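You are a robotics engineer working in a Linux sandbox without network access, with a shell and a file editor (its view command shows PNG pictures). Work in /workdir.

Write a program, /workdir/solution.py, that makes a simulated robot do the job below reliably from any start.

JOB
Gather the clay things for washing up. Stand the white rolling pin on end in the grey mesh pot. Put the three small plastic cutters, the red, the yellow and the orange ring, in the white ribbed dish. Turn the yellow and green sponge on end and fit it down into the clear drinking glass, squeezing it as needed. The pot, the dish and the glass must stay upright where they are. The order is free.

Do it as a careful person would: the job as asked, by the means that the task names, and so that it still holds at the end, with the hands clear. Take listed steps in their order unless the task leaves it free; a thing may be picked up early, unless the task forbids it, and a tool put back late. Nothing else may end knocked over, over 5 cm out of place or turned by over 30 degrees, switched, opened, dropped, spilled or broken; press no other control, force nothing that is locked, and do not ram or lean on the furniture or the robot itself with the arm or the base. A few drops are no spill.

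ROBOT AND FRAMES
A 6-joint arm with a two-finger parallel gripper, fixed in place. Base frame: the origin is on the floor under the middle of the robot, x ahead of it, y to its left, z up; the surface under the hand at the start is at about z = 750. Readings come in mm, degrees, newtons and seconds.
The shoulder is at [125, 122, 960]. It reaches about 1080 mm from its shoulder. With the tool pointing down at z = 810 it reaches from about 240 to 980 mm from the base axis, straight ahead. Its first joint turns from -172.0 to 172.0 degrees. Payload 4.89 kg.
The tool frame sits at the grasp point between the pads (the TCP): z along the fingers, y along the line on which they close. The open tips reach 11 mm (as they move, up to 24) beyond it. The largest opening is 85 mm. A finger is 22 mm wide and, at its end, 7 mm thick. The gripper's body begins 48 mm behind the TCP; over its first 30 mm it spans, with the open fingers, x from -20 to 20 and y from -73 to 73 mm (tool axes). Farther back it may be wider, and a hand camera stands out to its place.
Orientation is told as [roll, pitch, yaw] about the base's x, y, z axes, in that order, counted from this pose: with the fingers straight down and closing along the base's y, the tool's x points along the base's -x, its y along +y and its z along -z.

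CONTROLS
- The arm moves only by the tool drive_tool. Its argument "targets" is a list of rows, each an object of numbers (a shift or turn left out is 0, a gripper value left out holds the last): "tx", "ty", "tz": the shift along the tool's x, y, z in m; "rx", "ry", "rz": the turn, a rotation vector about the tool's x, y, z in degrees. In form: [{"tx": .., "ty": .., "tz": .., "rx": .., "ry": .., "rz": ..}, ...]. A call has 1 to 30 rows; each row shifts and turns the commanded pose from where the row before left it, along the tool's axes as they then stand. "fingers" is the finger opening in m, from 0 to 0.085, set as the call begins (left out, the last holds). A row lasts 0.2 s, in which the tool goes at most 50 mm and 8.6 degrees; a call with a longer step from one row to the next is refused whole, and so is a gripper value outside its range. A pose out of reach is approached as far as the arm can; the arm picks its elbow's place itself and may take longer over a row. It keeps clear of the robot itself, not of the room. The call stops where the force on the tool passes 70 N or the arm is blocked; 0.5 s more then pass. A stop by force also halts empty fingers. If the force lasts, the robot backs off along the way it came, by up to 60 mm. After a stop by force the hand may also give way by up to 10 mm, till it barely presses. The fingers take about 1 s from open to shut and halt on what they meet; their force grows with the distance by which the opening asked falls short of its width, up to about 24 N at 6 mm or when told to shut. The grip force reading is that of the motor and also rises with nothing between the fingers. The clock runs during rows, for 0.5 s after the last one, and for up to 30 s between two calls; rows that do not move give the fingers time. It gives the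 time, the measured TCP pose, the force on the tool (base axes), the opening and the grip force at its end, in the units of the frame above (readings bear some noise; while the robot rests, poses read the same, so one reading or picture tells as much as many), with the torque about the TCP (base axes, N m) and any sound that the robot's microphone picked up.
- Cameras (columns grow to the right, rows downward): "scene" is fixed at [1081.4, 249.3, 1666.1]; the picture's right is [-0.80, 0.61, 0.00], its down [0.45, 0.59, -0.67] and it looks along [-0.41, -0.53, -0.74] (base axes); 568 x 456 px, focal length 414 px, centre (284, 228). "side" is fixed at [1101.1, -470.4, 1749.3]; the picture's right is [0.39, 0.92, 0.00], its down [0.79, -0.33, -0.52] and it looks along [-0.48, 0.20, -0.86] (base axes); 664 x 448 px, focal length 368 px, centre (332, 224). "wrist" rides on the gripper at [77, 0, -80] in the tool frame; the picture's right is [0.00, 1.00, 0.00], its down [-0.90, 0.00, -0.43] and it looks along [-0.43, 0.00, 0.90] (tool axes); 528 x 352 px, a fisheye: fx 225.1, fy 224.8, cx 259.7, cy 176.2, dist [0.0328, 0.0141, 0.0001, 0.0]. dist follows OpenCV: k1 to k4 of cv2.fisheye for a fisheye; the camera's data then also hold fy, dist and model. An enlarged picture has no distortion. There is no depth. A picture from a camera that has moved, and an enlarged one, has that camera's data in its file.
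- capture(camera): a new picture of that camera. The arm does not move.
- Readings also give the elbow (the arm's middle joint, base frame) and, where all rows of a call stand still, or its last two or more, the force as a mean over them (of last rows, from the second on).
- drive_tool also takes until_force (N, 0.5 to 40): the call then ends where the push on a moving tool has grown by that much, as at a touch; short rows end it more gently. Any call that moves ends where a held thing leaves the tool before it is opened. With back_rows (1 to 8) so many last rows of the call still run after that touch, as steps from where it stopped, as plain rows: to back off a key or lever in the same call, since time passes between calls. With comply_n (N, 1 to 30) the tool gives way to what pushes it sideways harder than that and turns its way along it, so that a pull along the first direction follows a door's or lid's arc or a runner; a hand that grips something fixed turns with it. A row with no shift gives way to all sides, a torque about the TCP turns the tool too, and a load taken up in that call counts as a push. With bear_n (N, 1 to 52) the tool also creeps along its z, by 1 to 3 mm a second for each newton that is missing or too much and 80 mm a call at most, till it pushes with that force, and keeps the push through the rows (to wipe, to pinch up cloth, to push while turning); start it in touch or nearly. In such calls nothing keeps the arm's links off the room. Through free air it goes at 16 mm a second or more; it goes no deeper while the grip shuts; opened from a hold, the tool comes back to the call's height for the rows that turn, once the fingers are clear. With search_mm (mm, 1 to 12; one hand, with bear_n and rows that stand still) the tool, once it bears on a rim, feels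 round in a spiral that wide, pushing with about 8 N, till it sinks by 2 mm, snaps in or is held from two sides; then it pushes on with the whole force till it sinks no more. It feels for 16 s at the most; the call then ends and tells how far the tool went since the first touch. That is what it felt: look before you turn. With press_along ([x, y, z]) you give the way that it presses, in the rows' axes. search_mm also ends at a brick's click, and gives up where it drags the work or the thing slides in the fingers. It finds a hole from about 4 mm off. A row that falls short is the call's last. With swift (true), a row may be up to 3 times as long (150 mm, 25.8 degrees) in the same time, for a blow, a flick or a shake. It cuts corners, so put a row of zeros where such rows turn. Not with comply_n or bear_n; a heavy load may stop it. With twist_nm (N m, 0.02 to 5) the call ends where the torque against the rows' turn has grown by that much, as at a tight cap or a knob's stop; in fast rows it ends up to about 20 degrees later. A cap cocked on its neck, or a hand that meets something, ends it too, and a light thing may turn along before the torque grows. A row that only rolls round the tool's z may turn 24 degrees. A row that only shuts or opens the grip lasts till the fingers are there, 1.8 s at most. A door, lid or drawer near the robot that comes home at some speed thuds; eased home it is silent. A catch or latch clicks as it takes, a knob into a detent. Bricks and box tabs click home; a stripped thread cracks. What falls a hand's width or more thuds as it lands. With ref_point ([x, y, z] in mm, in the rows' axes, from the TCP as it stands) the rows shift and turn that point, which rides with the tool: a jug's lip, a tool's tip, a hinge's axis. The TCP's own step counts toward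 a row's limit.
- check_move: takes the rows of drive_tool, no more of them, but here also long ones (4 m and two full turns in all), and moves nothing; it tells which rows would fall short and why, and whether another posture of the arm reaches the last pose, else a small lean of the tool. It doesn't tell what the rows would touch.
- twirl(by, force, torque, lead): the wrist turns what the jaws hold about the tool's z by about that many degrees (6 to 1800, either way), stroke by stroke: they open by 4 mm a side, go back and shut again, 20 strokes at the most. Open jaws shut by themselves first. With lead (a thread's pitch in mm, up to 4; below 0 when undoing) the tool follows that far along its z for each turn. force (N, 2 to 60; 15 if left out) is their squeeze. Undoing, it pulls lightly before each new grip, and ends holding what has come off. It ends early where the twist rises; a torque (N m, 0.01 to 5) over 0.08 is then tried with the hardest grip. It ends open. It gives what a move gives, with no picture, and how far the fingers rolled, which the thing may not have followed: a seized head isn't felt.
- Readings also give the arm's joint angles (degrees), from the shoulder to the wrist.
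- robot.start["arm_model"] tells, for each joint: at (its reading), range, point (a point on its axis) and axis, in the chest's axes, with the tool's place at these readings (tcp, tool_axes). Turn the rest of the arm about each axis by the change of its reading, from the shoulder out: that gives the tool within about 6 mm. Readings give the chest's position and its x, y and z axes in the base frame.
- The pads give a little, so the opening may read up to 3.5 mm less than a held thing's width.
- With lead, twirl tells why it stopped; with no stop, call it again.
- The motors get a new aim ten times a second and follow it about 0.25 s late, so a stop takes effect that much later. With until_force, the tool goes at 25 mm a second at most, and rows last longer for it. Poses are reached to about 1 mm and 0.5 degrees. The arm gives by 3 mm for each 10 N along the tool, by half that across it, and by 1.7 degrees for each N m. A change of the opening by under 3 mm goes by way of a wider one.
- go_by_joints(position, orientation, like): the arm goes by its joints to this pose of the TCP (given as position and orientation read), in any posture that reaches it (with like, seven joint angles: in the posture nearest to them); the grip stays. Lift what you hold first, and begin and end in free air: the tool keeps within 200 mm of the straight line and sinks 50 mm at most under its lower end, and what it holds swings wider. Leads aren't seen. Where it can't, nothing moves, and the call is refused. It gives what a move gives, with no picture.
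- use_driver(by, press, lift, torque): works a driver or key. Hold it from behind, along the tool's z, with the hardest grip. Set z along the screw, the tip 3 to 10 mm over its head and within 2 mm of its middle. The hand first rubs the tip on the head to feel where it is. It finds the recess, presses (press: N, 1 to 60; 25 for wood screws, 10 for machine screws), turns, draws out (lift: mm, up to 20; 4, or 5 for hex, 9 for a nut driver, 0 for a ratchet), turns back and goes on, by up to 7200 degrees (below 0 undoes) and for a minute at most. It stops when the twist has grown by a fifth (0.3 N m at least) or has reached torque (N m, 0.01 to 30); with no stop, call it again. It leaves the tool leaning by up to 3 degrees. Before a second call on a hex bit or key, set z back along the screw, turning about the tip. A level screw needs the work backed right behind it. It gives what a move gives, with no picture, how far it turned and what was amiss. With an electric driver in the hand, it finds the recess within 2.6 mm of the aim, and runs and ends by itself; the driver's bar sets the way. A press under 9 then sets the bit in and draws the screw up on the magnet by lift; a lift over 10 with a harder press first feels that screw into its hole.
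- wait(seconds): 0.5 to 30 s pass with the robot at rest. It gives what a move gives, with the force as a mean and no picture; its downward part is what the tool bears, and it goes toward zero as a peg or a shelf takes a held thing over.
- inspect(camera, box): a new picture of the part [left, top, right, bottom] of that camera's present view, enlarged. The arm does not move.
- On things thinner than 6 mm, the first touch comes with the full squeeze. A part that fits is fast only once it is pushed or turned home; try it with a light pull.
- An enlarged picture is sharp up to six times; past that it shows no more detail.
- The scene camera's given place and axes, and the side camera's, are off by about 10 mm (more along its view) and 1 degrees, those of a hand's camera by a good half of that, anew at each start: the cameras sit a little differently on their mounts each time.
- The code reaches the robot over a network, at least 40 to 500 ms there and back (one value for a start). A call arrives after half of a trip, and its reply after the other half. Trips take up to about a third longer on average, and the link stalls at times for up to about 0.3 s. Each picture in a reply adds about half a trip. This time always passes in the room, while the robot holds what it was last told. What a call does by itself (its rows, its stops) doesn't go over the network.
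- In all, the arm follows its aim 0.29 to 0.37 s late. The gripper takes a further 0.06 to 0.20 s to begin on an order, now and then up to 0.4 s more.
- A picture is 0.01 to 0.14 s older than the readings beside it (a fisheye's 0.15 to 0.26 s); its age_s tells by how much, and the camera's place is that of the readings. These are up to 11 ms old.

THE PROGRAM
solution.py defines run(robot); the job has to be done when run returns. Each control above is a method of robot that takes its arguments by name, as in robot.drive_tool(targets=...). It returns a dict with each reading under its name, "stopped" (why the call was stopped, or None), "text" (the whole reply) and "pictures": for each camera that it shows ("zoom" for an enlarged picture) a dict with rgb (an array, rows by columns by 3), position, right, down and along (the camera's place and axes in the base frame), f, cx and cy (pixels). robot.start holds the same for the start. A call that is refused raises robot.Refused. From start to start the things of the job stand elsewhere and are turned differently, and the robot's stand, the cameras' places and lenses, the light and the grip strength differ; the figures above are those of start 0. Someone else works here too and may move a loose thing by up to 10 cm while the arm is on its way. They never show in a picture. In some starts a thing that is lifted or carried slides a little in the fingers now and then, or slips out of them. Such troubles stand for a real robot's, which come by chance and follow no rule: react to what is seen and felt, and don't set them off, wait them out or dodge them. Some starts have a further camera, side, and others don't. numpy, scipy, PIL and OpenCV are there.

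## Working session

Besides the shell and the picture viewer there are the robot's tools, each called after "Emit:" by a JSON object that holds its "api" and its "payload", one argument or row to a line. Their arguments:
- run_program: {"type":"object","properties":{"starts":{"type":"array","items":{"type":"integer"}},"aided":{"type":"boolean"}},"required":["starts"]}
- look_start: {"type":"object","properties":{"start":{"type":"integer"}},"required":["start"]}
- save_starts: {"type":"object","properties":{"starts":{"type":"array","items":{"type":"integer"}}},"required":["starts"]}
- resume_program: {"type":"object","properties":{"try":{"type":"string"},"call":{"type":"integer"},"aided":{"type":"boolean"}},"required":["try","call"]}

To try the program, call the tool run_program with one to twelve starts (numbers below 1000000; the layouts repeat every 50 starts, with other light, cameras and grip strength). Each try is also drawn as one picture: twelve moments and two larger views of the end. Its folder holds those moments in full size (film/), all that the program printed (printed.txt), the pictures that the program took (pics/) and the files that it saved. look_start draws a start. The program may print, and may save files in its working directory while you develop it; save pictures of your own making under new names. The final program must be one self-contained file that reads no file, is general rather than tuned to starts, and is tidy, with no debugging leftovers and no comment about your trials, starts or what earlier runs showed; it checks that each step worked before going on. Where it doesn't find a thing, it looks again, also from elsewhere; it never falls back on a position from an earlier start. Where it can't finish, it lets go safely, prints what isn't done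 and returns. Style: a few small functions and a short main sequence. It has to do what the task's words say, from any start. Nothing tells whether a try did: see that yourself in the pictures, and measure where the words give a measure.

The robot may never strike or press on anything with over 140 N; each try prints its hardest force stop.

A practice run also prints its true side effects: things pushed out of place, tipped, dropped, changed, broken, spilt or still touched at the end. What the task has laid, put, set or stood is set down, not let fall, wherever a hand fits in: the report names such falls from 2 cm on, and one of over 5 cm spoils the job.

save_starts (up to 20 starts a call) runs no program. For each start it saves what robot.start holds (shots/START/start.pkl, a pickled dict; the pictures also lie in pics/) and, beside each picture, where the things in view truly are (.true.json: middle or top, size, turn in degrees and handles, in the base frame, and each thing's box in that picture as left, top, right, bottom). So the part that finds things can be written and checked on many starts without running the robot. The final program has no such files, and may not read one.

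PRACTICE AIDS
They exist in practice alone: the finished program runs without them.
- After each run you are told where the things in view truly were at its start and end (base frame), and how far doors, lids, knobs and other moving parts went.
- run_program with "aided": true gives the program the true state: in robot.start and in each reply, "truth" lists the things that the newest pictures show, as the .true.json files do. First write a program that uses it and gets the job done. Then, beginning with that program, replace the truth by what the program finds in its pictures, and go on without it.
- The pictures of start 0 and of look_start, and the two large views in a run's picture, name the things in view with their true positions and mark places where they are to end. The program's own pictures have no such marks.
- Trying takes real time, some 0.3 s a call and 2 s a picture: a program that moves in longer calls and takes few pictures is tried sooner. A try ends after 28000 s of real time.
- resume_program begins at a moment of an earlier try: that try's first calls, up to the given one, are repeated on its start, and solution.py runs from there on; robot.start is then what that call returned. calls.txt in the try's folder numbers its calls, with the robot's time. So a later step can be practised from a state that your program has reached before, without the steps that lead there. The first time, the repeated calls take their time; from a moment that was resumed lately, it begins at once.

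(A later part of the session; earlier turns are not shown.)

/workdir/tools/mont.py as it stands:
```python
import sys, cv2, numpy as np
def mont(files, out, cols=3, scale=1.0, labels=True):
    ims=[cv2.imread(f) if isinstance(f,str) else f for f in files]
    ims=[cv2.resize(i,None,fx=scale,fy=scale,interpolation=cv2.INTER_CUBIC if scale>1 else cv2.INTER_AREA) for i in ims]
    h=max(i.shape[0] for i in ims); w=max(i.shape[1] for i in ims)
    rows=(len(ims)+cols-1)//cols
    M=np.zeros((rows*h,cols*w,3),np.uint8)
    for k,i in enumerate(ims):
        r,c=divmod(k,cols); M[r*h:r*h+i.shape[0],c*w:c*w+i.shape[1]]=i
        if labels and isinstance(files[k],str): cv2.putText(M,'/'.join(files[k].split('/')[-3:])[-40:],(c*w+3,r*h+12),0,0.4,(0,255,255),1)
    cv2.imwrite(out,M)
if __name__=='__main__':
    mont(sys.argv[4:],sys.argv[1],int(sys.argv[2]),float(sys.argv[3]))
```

View /workdir/scratch/m.png

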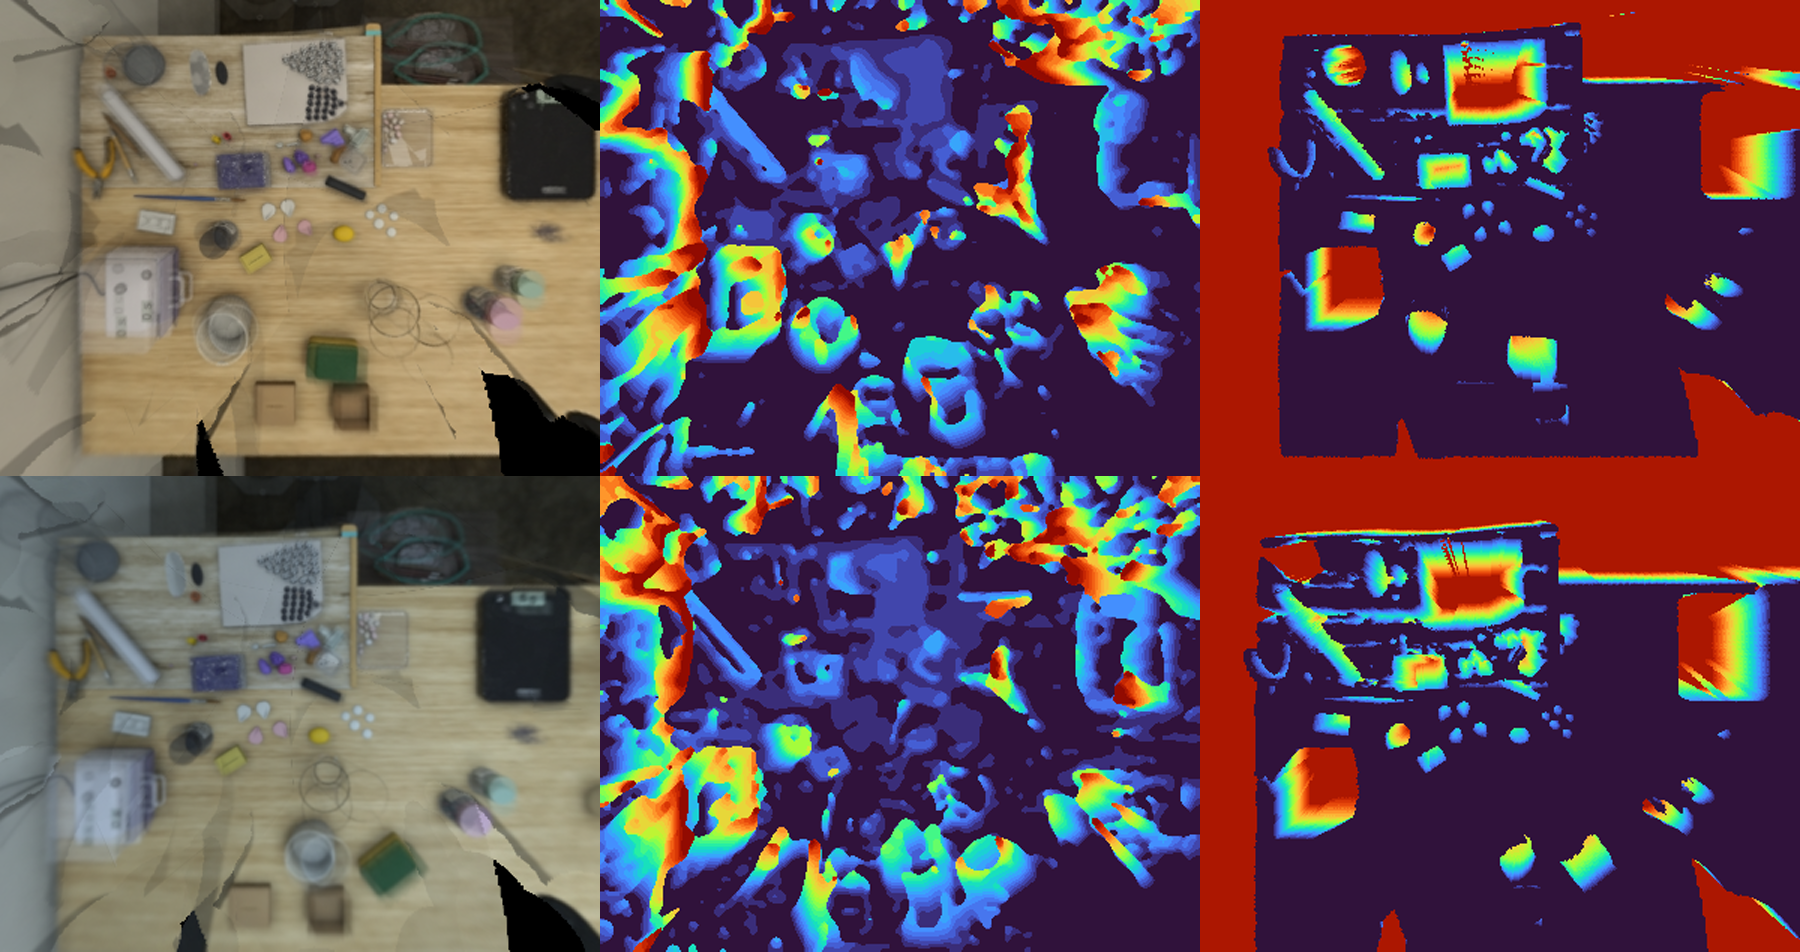

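```bash
cd /workdir && ls -la . src dev tools scratch runs
```

```text
.:
total 52
drwxr-xr-x 10 agent agent 4096 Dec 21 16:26 .
drwxr-xr-x 22 root  root  4096 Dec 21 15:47 ..
drwxr-xr-x  2 agent agent 4096 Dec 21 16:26 dev
drwxr-xr-x  2 agent agent 4096 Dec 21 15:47 pics
drwxr-xr-x 18 agent agent 4096 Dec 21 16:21 runs
drwxr-xr-x  2 agent agent 4096 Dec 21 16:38 scratch
drwxr-xr-x 32 agent agent 4096 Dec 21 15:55 shots
-rw-r--r--  1 agent agent 5649 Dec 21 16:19 solution.py
drwxr-xr-x  2 agent agent 4096 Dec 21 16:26 src
drwxr-xr-x  3 agent agent 4096 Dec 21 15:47 start0
drwxr-xr-x  2 agent agent 4096 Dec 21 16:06 tools

dev:
total 44
drwxr-xr-x  2 agent agent 4096 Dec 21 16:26 .
drwxr-xr-x 10 agent agent 4096 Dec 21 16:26 ..
-rw-r--r--  1 agent agent 2603 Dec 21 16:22 calib.py
-rw-r--r--  1 agent agent 2864 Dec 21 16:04 core0.py
-rw-r--r--  1 agent agent  863 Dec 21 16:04 e1.py
-rw-r--r--  1 agent agent  816 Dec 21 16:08 e2.py
-rw-r--r--  1 agent agent  704 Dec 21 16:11 e3.py
-rw-r--r--  1 agent agent 1740 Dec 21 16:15 e4.py
-rw-r--r--  1 agent agent 1067 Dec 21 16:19 e5.py
-rw-r--r--  1 agent agent 1624 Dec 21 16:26 evalsee.py
-rw-r--r--  1 agent agent 1718 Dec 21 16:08 kin0.py

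runs:
total 72
drwxr-xr-x 18 agent agent 4096 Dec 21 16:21 .
drwxr-xr-x 10 agent agent 4096 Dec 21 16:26 ..
drwxr-xr-x  4 agent agent 4096 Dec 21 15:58 003_start0
drwxr-xr-x  4 agent agent 4096 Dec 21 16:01 004_start0
drwxr-xr-x  4 agent agent 4096 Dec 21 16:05 005_start5
drwxr-xr-x  4 agent agent 4096 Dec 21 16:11 006_start13
drwxr-xr-x  4 agent agent 4096 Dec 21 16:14 007_start13
drwxr-xr-x  4 agent agent 4096 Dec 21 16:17 008_start14
drwxr-xr-x  4 agent agent 4096 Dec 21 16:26 009_start1
drwxr-xr-x  4 agent agent 4096 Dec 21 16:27 009_start12
drwxr-xr-x  4 agent agent 4096 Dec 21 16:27 009_start15
drwxr-xr-x  4 agent agent 4096 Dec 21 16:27 009_start2
drwxr-xr-x  4 agent agent 4096 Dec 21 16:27 009_start25
drwxr-xr-x  4 agent agent 4096 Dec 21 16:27 009_start27
drwxr-xr-x  4 agent agent 4096 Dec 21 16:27 009_start28
drwxr-xr-x  4 agent agent 4096 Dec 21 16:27 009_start3
drwxr-xr-x  4 agent agent 4096 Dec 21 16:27 009_start5
drwxr-xr-x  4 agent agent 4096 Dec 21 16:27 009_start8

scratch:
total 4112
drwxr-xr-x  2 agent agent    4096 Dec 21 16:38 .
drwxr-xr-x 10 agent agent    4096 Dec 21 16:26 ..
-rw-r--r--  1 agent agent    1894 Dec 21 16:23 c2.py
-rw-r--r--  1 agent agent     922 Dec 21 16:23 cal.pkl
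-rw-r--r--  1 agent agent    1654 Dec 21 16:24 col.py
-rw-r--r--  1 agent agent    1114 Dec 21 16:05 grip.py
-rw-r--r--  1 agent agent    1652 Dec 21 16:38 hm.py
-rw-r--r--  1 agent agent     990 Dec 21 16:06 lay.py
-rw-r--r--  1 agent agent 1724796 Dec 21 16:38 m.png
-rw-r--r--  1 agent agent 2440804 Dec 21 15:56 m2.png
-rw-r--r--  1 agent agent    1207 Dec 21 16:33 prof.py
-rw-r--r--  1 agent agent     318 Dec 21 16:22 v.py

src:
total 24
drwxr-xr-x  2 agent agent  4096 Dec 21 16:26 .
drwxr-xr-x 10 agent agent  4096 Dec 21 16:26 ..
-rw-r--r--  1 agent agent  3232 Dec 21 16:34 a_head.py
-rw-r--r--  1 agent agent 10756 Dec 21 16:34 b_see.py

tools:
total 20
drwxr-xr-x  2 agent agent 4096 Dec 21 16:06 .
drwxr-xr-x 10 agent agent 4096 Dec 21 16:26 ..
-rw-r--r--  1 agent agent  638 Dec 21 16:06 geo.py
-rw-r--r--  1 agent agent  774 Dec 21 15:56 mont.py
-rw-r--r--  1 agent agent 1075 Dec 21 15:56 tab.py
```

```bash
cd /workdir && cat src/a_head.py src/b_see.py
```

```text
"""Gather the clay things for washing up.

The hand camera surveys the bench and is calibrated from that survey. Each thing is then looked at from
close by, gripped in the pose that keeps the arm clearest of the room, set down by touch, and looked at again.
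Lengths are in mm and angles in degrees, in the base frame unless the tool's axes are named.
"""
import itertools
from collections import namedtuple

import cv2
import numpy as np
from scipy import ndimage
from scipy.optimize import least_squares
from scipy.spatial import cKDTree
from scipy.spatial.transform import Rotation

TABLE = 750.0
UP = np.array([0.0, 0.0, 1.0])
BENCH = (220, 1200, -900, 520)                      # x and y limits of the area that is searched
Vessel = namedtuple("Vessel", "radius height floor circles")    # circles: radius, height, lighter outward (1) or inward
VESSELS = {"pot": Vessel(40, 98, 4, ((41, 96, 1), (38.5, 10, 1), (33.5, 8, -1))),
           "glass": Vessel(40, 92, 12, ((40.5, 92, 1), (36.5, 92, -1), (28, 4, 1), (24, 4, -1))),
           "dish": Vessel(45, 46, 4, ((45.5, 46, -1), (40, 46, 1), (36.5, 40, 1)))}
CUTTERS = ("red", "yellow", "orange")
PIN_LENGTH, PIN_WIDTH = 225, 28
SPONGE = (90, 60, 32)
Pose = namedtuple("Pose", "p R")                    # the TCP's place, and the tool's axes as columns
Find = namedtuple("Find", "score at yaw size")      # a thing's middle, its long side's heading, its box


class Trouble(Exception):
    """A step did not work out; it may be tried afresh."""


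def vec(*values):
    return np.array(values, float)


def unit(v):
    return v / np.linalg.norm(v, axis=-1, keepdims=True)


def heading(azimuth):
    return vec(np.cos(np.radians(azimuth)), np.sin(np.radians(azimuth)), 0)


def turn(axis, angle):
    return Rotation.from_rotvec(np.radians(angle) * axis).as_matrix()


def ramp(x, zero, one):
    return np.clip((x - zero) / (one - zero), 0, 1)


def tool_axes(azimuth, tilt, camera_side):
    """Fingers tilted from straight down toward an azimuth; the camera rides ahead (1) or behind (-1)."""
    h = heading(azimuth)
    return turn(np.cross(h, UP), tilt) @ np.column_stack([camera_side * h, camera_side * np.cross(h, UP), -UP])


def tip_reach(gap):
    """How far the fingertips reach beyond the TCP at this opening."""
    return np.sqrt(55 ** 2 - (gap / 2 - 7) ** 2) - 31


def hand_balls(gap):
    """The hand as balls (x, y, z, radius) in the tool's axes; the first six are the fingertips."""
    y, z = gap / 2, tip_reach(gap)
    knuckle = vec(0, np.interp(gap, (0, 30, 85), (53, 58, 62)), np.interp(gap, (0, 30, 85), (-66, -75, -92)), 11)
    finger = [(x, y + 3.5, z - 3.5, 3.5) for x in (-7.5, 0, 7.5)]
    finger += [(x, y + 6.8, z - back, 7) for x in (-4.5, 4.5) for back in (13, 23, 33)]
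    finger += [(x, *yz, 12) for x in (-6, 6) for yz in np.linspace((y + 10, z - 46), (13, -72), 3)]
    finger += list(np.linspace(vec(0, y + 21, z - 52, 11), knuckle, 4)) + [(0, 24, -85, 21)]
    body = [(0, 0, -68, 20), (81, 0, -103, 20), (52, 0, -120, 10), (-44, 0, -98, 17), (-44, 0, -116, 17)]
    body += [(0, 0, -back, 44) for back in (126, 160, 200, 240, 272)]
    return np.array([b for ball in finger for b in (ball, np.multiply(ball, (1, -1, 1, 1)))] + body)


# ---------------------------------------------------------------- seeing

class Grid:
    """A level patch of the room, sampled at even steps: rows run along x, columns along y."""

    def __init__(self, limits, step):
        self.step = step
        self.xy = np.stack(np.meshgrid(np.arange(*limits[:2], step), np.arange(*limits[2:], step), indexing="ij"), -1)

    @staticmethod
    def around(at, half, step):
        return Grid((at[0] - half, at[0] + half, at[1] - half, at[1] + half), step)

    def at_height(self, height):
        return np.dstack([self.xy, np.full(self.xy.shape[:2], TABLE + height)])

    def offsets(self, half):
        """The x and y offsets of a square kernel's cells."""
        n = int(half / self.step) + 1
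        return np.mgrid[-n:n + 1, -n:n + 1] * float(self.step)

    def peaks(self, score, count, apart):
        """The places and cells of the best local maxima."""
        top = (score == ndimage.maximum_filter(score, int(apart / self.step) | 1)) & (score > 0.02)
        cells = np.argwhere(top)[np.argsort(-score[top])[:count]]
        return [(self.xy[tuple(cell)], tuple(cell)) for cell in cells]


class View:
    """A picture of the hand camera, with its true pose and its colours as logarithms relative to the bench."""

    def __init__(self, picture, tool, gap, mount=np.zeros(6), cast=(0, 0)):
        self.picture, self.tool, self.gap = picture, tool, gap
        axes = np.column_stack([picture[name] for name in ("right", "down", "along")])
        self.eye = picture["position"] + axes @ mount[:3]
        self.axes = axes @ Rotation.from_rotvec(mount[3:], degrees=True).as_matrix()
        red, green, blue = np.moveaxis(np.log(cv2.GaussianBlur(picture["rgb"].astype("f4"), (0, 0), 0.6) + 8), 2, 0)
        self.redness, self.blueness = red - green - cast[0], blue - green - cast[1]
        self.free = self.unhidden()
        self.wood = (self.free > 0) & (abs(self.redness - 0.1) < 0.12) & (abs(self.blueness + 0.27) < 0.15) & (green > 4.4)
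        self.light = green - (np.median(green[self.wood]) if self.wood.any() else 5.0)

    def project(self, points):
        pic = self.picture
        x, y, z = np.moveaxis((points - self.eye) @ self.axes, -1, 0)
        if "dist" in pic:
            r = np.hypot(x, y) + 1e-9
            angle = np.arctan2(r, z)
            scale = angle * np.polyval([*pic["dist"][::-1], 1], angle ** 2) / r
        else:
            scale = 1 / np.maximum(z, 1e-3)
        return pic["cx"] + pic["f"] * scale * x, pic["cy"] + pic.get("fy", pic["f"]) * scale * y

    def unhidden(self):
        """1 where the picture shows the room, 0 on the hand and outside the lens's circle."""
        pic = self.picture
        free = np.ones(pic["rgb"].shape[:2], "f4")
        for *at, radius in hand_balls(self.gap)[:-9]:
            at = self.tool.p + self.tool.R @ at
            size = 1.1 * pic["f"] * (radius + 1.5) / np.linalg.norm(at - self.eye)
            cv2.circle(free, np.int32(np.clip(self.project(at), -1e4, 1e4)), int(size), 0, -1)
        if "dist" in pic:
            rows, columns = np.indices(free.shape)
            free[np.hypot(columns - pic["cx"], rows - pic["cy"]) > 1.13 * pic["f"]] = 0
        return free

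    def sample(self, image, points):
        """An image of this view, read where these points of the room appear."""
        u, v = self.project(points)
        return cv2.remap(np.float32(image), np.float32(u), np.float32(v), cv2.INTER_LINEAR)

    def colour(self, name):
        """From 0 to 1, how well each pixel has this colour."""
        r, b, light = self.redness, self.blueness, self.light
        tests = {"red": lambda: (ramp(r, 0.3, 0.5), ramp(b, -0.22, -0.1), ramp(b, 0.36, 0.26)),
                 "orange": lambda: (ramp(r, 0.24, 0.38), ramp(b, -0.08, -0.2), ramp(r + 0.3 * b, 0.1, 0.2)),
                 "yellow": lambda: (ramp(b, -0.5, -0.8), ramp(r, 0.28, 0.2)),
                 "green": lambda: (ramp(r, -0.1, -0.3), ramp(b, -0.05, -0.15)),
                 "sponge": lambda: (np.maximum(self.colour("green"), ramp(b, -0.45, -0.65) * ramp(r, 0.28, 0.2)),),
                 "white": lambda: (ramp(abs(r), 0.16, 0.08), ramp(b, -0.14, -0.04), ramp(light + b, -0.4, -0.1))}
        return np.prod(tests[name](), axis=0)


def fuse(views, points, images):
    """The mean of the views' images at these points; near views count more, and unseen places give 0."""
    total, weights = 0, 1e-3
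    for view, image in zip(views, images):
        weight = view.sample(view.free, points) * (300 / np.linalg.norm(points - view.eye, axis=-1)) ** 3
        total, weights = total + weight * view.sample(image, points), weights + weight
    return np.float32(total / weights)


def colour_map(views, grid, height, name):
    return fuse(views, grid.at_height(height), [view.colour(name) for view in views])


def match(image, kernel):
    return cv2.filter2D(np.float32(image), -1, np.float32(kernel), borderType=cv2.BORDER_CONSTANT)


def calibrate(views):
    """The camera's offset on its mount (shift and turn), such that the sight lines of common features meet."""
    grid, sift = Grid(BENCH, 1.5), cv2.SIFT_create(contrastThreshold=0.02)
    points, features = grid.at_height(2), []
    for view in views:
        flat = view.sample(np.clip(np.exp(view.light) * 150, 0, 255), points)
        keys, looks = sift.detectAndCompute(np.uint8(flat), np.uint8(view.sample(view.free, points)))
        features.append((np.array([points[0, 0] + grid.step * vec(key.pt[1], key.pt[0], 0) for key in keys]), looks))
    pairs, spots = [], []
    for i, j in itertools.combinations(range(len(views)), 2):
        for best, second in cv2.BFMatcher().knnMatch(features[i][1], features[j][1], k=2):
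            a, b = features[i][0][best.queryIdx], features[j][0][best.trainIdx]
            if best.distance < 0.8 * second.distance and np.linalg.norm(a - b) < 50:
                pairs.append((i, j))
                spots.append((a, b))
    eyes, axes = np.array([v.eye for v in views])[pairs], np.array([v.axes for v in views])[pairs]
    rays = np.einsum("nkij,nki->nkj", axes, unit(spots - eyes))

    def misses(mount):
        moved = eyes + axes @ mount[:3]
        lines = np.einsum("nkij,nkj->nki", axes, rays @ Rotation.from_rotvec(mount[3:], degrees=True).as_matrix().T)
        apart = np.sum((moved[:, 1] - moved[:, 0]) * unit(np.cross(lines[:, 0], lines[:, 1])), axis=1)
        return np.r_[apart, mount[:3] / 15, mount[3:] / 1.5]

    rough = least_squares(misses, np.zeros(6), loss="soft_l1").x
    return least_squares(misses, rough, loss="cauchy", f_scale=0.5).x


def colour_cast(views):
    """How far the light's colour puts the bench's wood off its usual redness and blueness."""
    return vec(*(np.median(np.concatenate([getattr(v, name)[v.wood] for v in views]))
                 for name in ("redness", "blueness"))) - (0.11, -0.25)


def circle_score(view, grid, radius, height, sign):
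    """For each centre: how much of a level circle shows as an edge, and how much of it is in view."""
    points = grid.at_height(height)
    light = cv2.GaussianBlur(view.sample(view.light + view.blueness / 2, points), (0, 0), 0.6)
    seen = cv2.erode(view.sample(view.free, points), np.ones((5, 5)))
    slopes = np.array(np.gradient(light, grid.step))
    slopes *= seen / np.sqrt(np.sum(slopes ** 2, axis=0) + 0.02 ** 2)
    offsets = grid.offsets(radius + 2 * grid.step)
    ring = ramp(abs(np.hypot(*offsets) - radius), grid.step, 0)
    ring /= ring.sum()
    return sum(match(slope, sign * ring * offset / radius) for slope, offset in zip(slopes, offsets)), match(seen, ring)


def find_vessel(views, grid, name):
    """Places where the vessel's circles show as edges, each at its own height."""
    vessel = VESSELS[name]
    edges, seen = sum(np.array(circle_score(view, grid, *circle)) for view in views for circle in vessel.circles)
    score = edges / (seen + 0.15 * len(vessel.circles) * len(views) ** 0.5)
    return [Find(score[cell], vec(*at, TABLE + vessel.height), 0, None) for at, cell in grid.peaks(score, 3, 60)]


def find_box(image, grid, size, margin=8):
    """The places and headings at which a box's footprint is filled and its border is not."""
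    x, y = grid.offsets(np.hypot(*size[:2]) / 2 + 2 * margin)
    yaws, scores = np.arange(0, 180, 1.5 * grid.step), []
    for yaw in yaws:
        c, s, _ = heading(yaw)
        out = np.maximum(abs(c * x + s * y) - size[0] / 2, abs(c * y - s * x) - size[1] / 2)
        inside = ramp(out, grid.step / 2, -grid.step / 2)
        border = ramp(out, margin + grid.step, margin) - inside
        scores.append(match(image, inside / inside.sum() - border / border.sum()))
    score, best = np.max(scores, axis=0), np.argmax(scores, axis=0)
    return [Find(score[cell], vec(*at, TABLE + size[2] / 2), yaws[best[cell]], size) for at, cell in grid.peaks(score, 2, 80)]


def find_pin(views, grid):
    return find_box(colour_map(views, grid, PIN_WIDTH / 2, "white"), grid, (PIN_LENGTH, PIN_WIDTH, PIN_WIDTH))


def find_sponge(views, grid):
    """The sponge, on whichever of its three faces it rests."""
    finds = []
    for size in itertools.permutations(SPONGE):
        if size[0] > size[1]:
            footprint = np.min([colour_map(views, grid, height, "sponge") for height in (3, size[2] - 1)], axis=0)
            finds += find_box(footprint, grid, size)
    return sorted(finds, key=lambda find: -find.score)


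def find_cutter(views, grid, name):
    """Spots of the cutter's colour and size; the heading is that of the spot's flattest sides."""
    image = colour_map(views, grid, 7, name)
    x, y = grid.offsets(20)
    distance = np.hypot(x, y)
    body = (distance < 9) & (distance > 5) if name == "orange" else distance < 7
    border = (distance > 13) & (distance < 19)
    score = match(image, body / body.sum() - 2.5 * border / border.sum())
    finds = []
    for at, cell in grid.peaks(score, 4, 20):
        spot = grid.xy[(image > 0.4 * score[cell]) & (np.linalg.norm(grid.xy - at, axis=-1) < 13)]
        widths = {yaw: np.ptp(spot @ heading(yaw + 90)[:2]) + grid.step for yaw in range(0, 180, 5)}
        yaw = min(widths, key=widths.get)
        middle = cv2.moments(cv2.convexHull(np.float32(spot - at)))
        at = at + vec(middle["m10"], middle["m01"]) / (middle["m00"] + 1e-6)
        finds.append(Find(score[cell], vec(*at, TABLE + 7), yaw, (widths[(yaw + 90) % 180], widths[yaw], 13)))
    return finds


def find(name, views, grid):
    """The likely places of a thing, the best first."""
    if name in VESSELS:
        return find_vessel(views, grid, name)
    if name in CUTTERS:
        return find_cutter(views, grid, name)
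    return find_pin(views, grid) if name == "pin" else find_sponge(views, grid)
```

```bash
cd /workdir && cat dev/core0.py dev/kin0.py dev/evalsee.py tools/tab.py; cat scratch/hm.py
```

```text
import numpy as np, pickle, time, os, cv2
from scipy.spatial.transform import Rotation as Rot
R0=np.diag([-1.,1,-1])
def rot_of(o): return Rot.from_euler('xyz',o,degrees=True).as_matrix()@R0
def V(*a): return np.array(a,float)
def unit(v): return v/np.linalg.norm(v)
def rows_to(p0,Ra,p1,Rb,step=45,turn=8):
    rv=Rot.from_matrix(Ra.T@Rb).as_rotvec()
    n=int(max(1,np.ceil(np.linalg.norm(p1-p0)/step),np.ceil(np.degrees(np.linalg.norm(rv))/turn)))
    rows=[];R=Ra;ps=[]
    for i in range(n):
        t=R.T@(p1-p0)/n/1000; r=np.degrees(rv)/n
        rows.append(dict(tx=t[0],ty=t[1],tz=t[2],rx=r[0],ry=r[1],rz=r[2]))
        R=R@Rot.from_rotvec(rv/n).as_matrix(); ps.append((p0+(p1-p0)*(i+1)/n,R))
    return rows,ps
class Arm:
    def __init__(s,robot):
        s.robot=robot; s.now=robot.start; s.p=V(*s.now['position']); s.R=rot_of(s.now['orientation']); s.shots=[]; s.T={}
        s.note(s.now)
    def note(s,r):
        for t in r.get('truth',[]): s.T[t['name']]=t
    def show(s,tag):
        n=s.now
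        print(tag,'t',n['clock'],'pos',n['position'],'err',np.round(V(*n['position'])-s.p,1),'ori',n['orientation'],'F',n['ft_force'],'M',n['ft_torque'],'gap',n['finger_gap'],n['finger_force'],'q',np.round(n['joint angles']).astype(int).tolist(),n['stopped'] or '', n.get('sound',''))
    def go(s,p,R=None,step=45,turn=8,pad=0,**k):
        R=s.R if R is None else R
        rows,ps=rows_to(s.p,s.R,V(*p),R,step,turn)
        rows+=[{}]*pad; ps+=[ps[-1]]*pad
        for i in range(0,len(rows),30):
            p0=s.p
            s.now=s.robot.drive_tool(targets=rows[i:i+30],**k)
            s.p,s.R=ps[min(i+30,len(ps))-1]
            if s.now['stopped']:
                d=s.p-p0
                if d@d>1e-6: s.p=p0+d*((V(*s.now['position'])-p0)@d)/(d@d)
                break
        s.note(s.now); s.show('go')
        return s.now['stopped']
    def grip(s,w):
        s.now=s.robot.drive_tool(targets=[{}],fingers=w/1000); s.note(s.now); s.show(f'grip {w}')
    def snap(s,cam='wrist',box=None):
        r=s.robot.capture(camera=cam) if box is None else s.robot.inspect(camera=cam,box=[int(b) for b in box])
        pic=list(r['pictures'].values())[0]; s.note(r)
        pic=dict(pic,cam=cam,tcp=V(*s.now['position']),tool=rot_of(s.now['orientation']),gap=s.now['finger_gap'],truth=r.get('truth'))
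        s.shots.append(pic); return pic
    def zoom_at(s,cam,p,half):
        c=s.robot.start['pictures'][cam] if not hasattr(s,'cams') else s.cams[cam]
        d=V(*p)-c['position']; z=d@c['along']; u=c['cx']+c['f']*(d@c['right'])/z; v=c['cy']+c['f']*(d@c['down'])/z; h=c['f']*half/z
        H,W=c['rgb'].shape[:2]
        box=[max(0,u-h),max(0,v-h),min(W,u+h),min(H,v+h)]
        if box[2]-box[0]<10 or box[3]-box[1]<10: return None
        return s.snap(cam,box)
    def save(s): pickle.dump(dict(shots=s.shots,T=s.T),open('shots.pkl','wb'))
Z=V(0,0,1)
BASE=V(60,0,960); UP,FORE,D4,D5,D6=425.,392.,134.,100.,242.
def ik(p,R):
    z=R[:,2]; w2=p-D6*z-BASE
    q1=np.arctan2(w2[1],w2[0])-np.arcsin(D4/np.hypot(*w2[:2]))
    r=V(np.cos(q1),np.sin(q1),0); n=np.cross(Z,r)
    a=unit(np.cross(z,n)); w1=w2-D5*a
    u,v=w1@r,w1[2]; c=(u*u+v*v-UP**2-FORE**2)/(2*UP*FORE)
    q3=np.arccos(c) if abs(c)<1 else np.nan
    q2=np.arctan2(u,v)-np.arctan2(FORE*np.sin(q3),UP+FORE*np.cos(q3))
    return np.degrees([q1,q2,q3,q2+q3+np.arctan2(a[2],a@r),np.arccos(z@n),np.arctan2(np.cross(-a,R[:,0])@z,-a@R[:,0])])
def fk(q):
    q1,q2,q3,q4,q5,q6=np.radians(q)
    r=V(np.cos(q1),np.sin(q1),0); n=np.cross(Z,r); ph=q2+q3-q4
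    a=r*np.cos(ph)-Z*np.sin(ph); z=n*np.cos(q5)+np.cross(n,a)*np.sin(q5)
    x=-a*np.cos(q6)-np.cross(z,a)*np.sin(q6)
    p=BASE+D4*n+UP*(r*np.sin(q2)+Z*np.cos(q2))+FORE*(r*np.sin(q2+q3)+Z*np.cos(q2+q3))+D5*a+D6*z
    return p,np.column_stack([x,np.cross(z,x),z])
def frame(az,tilt,s=1):
    az,tilt=np.radians([az,tilt]); h=V(np.cos(az),np.sin(az),0)
    z=h*np.sin(tilt)-Z*np.cos(tilt); x=s*(h*np.cos(tilt)+Z*np.sin(tilt))
    return np.column_stack([x,np.cross(z,x),z])
def tip(w): return 24.1-55+np.sqrt(55**2-(w/2-7)**2)
def swing(a,p,R,step=40,turn=7,**k):
    q0,q1=ik(a.p,a.R),ik(V(*p),R); print('swing',q0.round(),q1.round())
    n=1
    while True:
        ps=[fk(q0+(q1-q0)*i/n) for i in range(n+1)]
        rows=[]
        for (pa,Ra),(pb,Rb) in zip(ps,ps[1:]): rows+=rows_to(pa,Ra,pb,Rb,step,turn)[0]
        if len(rows)==n: break
        n+=1
    for i in range(0,n,30):
        a.now=a.robot.drive_tool(targets=rows[i:i+30],**k); a.show('swing')
        if a.now['stopped']: raise Exception('stopped')
    a.p,a.R=ps[-1]; a.note(a.now)
import sys,pickle,time,glob,os
exec(open('/workdir/src/a_head.py').read()+open('/workdir/src/b_see.py').read())
NAMES={'pin':'rolling pin','pot':'tool pot','red':'red dot cutter','yellow':'yellow dot cutter','orange':'orange ring cutter','dish':'sorting dish','sponge':'sponge','glass':'rinse glass'}
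RING={1:(457,-530),8:(373,-463)}
def prep(path):
    D=pickle.load(open(path,'rb')); mk=lambda p,*a:View(p,Pose(p['tcp'],p['tool']),p['gap'],*a)
    c=path+'.cal'
    if not os.path.exists(c):
        raw=[mk(p) for p in D['shots'][:6]]; pickle.dump((calibrate(raw),colour_cast(raw)),open(c,'wb'))
    m,cast=pickle.load(open(c,'rb'))
    return D,[mk(p,m,cast) for p in D['shots']],m,cast
if __name__=='__main__':
  for n in sys.argv[1:]:
    print(n)
    for path in sorted(glob.glob('/workdir/runs/009_*/shots.pkl')):
        D,V,m,cast=prep(path); t=time.time()
        T=D['T'].get(NAMES[n]); 
        f=find(n,V[:6],Grid(BENCH,2 if n in CUTTERS or n in VESSELS else 4))
        tr=np.array(T['centre'][:2]) if T else f[0].at[:2]
        fmt=lambda fs:' '.join(f'{x.score:.2f}{(x.at[:2]-tr).round(1 if i==0 else 0)}'+(f'y{x.yaw:.0f}{np.round(x.size,1)}' if i==0 and x.size is not None else '') for i,x in enumerate(fs[:2]))
        o=path.split('_start')[1].split('/')[0]+(' ' if T else '? ')+fmt(f)
        for k,p in enumerate(D['shots']):
            if p.get('of')==NAMES['red' if n=='yellow' else n]:
                o+=' | '+fmt(find(n,V[k:k+2 if n in CUTTERS else k+1][-1:],Grid.around(f[0].at,60 if n in CUTTERS else 170,0.5 if n in CUTTERS else 1)))
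        print(' '.join(o.split()),f'{time.time()-t:.1f}s')
import pickle, json, glob, numpy as np, sys
names=['rolling pin','tool pot','red dot cutter','yellow dot cutter','orange ring cutter','sorting dish','sponge','rinse glass']
def truth(i):
    T={}
    for f in glob.glob(f'/workdir/shots/{i}/pics/*.true.json'):
        for t in json.load(open(f))['things']: T[t['name']]=t
    return T
if __name__=='__main__':
  for n in names:
    print(n)
    for i in range(30):
        t=truth(i).get(n)
        if t is None: print(i,None); continue
        if 'corners' in t:
            c=np.array(t['corners']); e=c[1]-c[0]; f=c[2]-c[1]
            print(i,t['centre'],round(np.hypot(*e[:2])),round(np.hypot(*f[:2])),round(np.degrees(np.arctan2(e[1],e[0]))),t['top_z'])
        else: print(i,t['centre'],t['size'],t['yaw'],t['tilt'],t['foot_top_z'])
  for i in range(30):
    s=pickle.load(open(f'shots/{i}/start.pkl','rb'))
    print(i,s['position'],s['orientation'],s['chest position'],[(c,p['rgb'].shape[:2],round(p['f']),p['position'].round().tolist()) for c,p in s['pictures'].items() if c!='wrist'], s['pictures']['wrist']['f'])
import sys; sys.argv=sys.argv[:1]; sys.path.insert(0,'dev'); sys.path.insert(0,'tools')
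from evalsee import *
from mont import mont
def relief(views,grid):
    heights=np.arange(0,112,4); costs=[]
    looks=[np.dstack([v.light,2*v.redness,2*v.blueness]) for v in views]
    for h in heights:
        P=grid.at_height(h)
        seen=np.array([v.sample(v.free,P)>0.99 for v in views])
        C=np.array([v.sample(l,P) for v,l in zip(views,looks)])
        C[...,0]-=np.array([cv2.GaussianBlur(c*s,(0,0),25)/(cv2.GaussianBlur(s*np.float32(1),(0,0),25)+1e-3) for c,s in zip(C[...,0],seen)])
        tot=0;n=0
        for i,j in itertools.combinations(range(len(views)),2):
            both=seen[i]&seen[j]; tot=tot+both*np.minimum(abs(C[i]-C[j]).sum(-1),0.4); n=n+both
        costs.append(cv2.GaussianBlur(np.float32((tot+0.1)/(n+0.5)),(0,0),2)+h*0.0004)
    costs=np.array(costs)
    return ndimage.median_filter(heights[costs.argmin(0)],5),costs.min(0)
def hull(views,grid):
    heights=np.arange(0,104,4); H=np.zeros(grid.xy.shape[:2]); solid=np.ones(H.shape,bool)
    for h in heights:
        P=grid.at_height(h)
        solid&=np.max([v.sample(v.wood*1.,P) for v in views],axis=0)<0.5
        H[solid]=h+4
    return H
ims=[]
for s in (2,12):
    D,V,m,cast=prep(f'runs/009_start{s}/shots.pkl'); g=Grid((300,1250,-700,500),3); t=time.time()
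    H,c=relief(V[:6],g); print(time.time()-t)
    rgb=np.dstack([fuse(V[:6],g.at_height(0),[v.picture['rgb'][...,k] for v in V[:6]]) for k in (2,1,0)]).astype('u1')
    cm=lambda H:cv2.applyColorMap(np.uint8(H*2.3),cv2.COLORMAP_TURBO)
    ims+=[rgb,cm(H),cm(hull(V[:6],g))]
mont(ims,'scratch/m.png',3,1.5)
```

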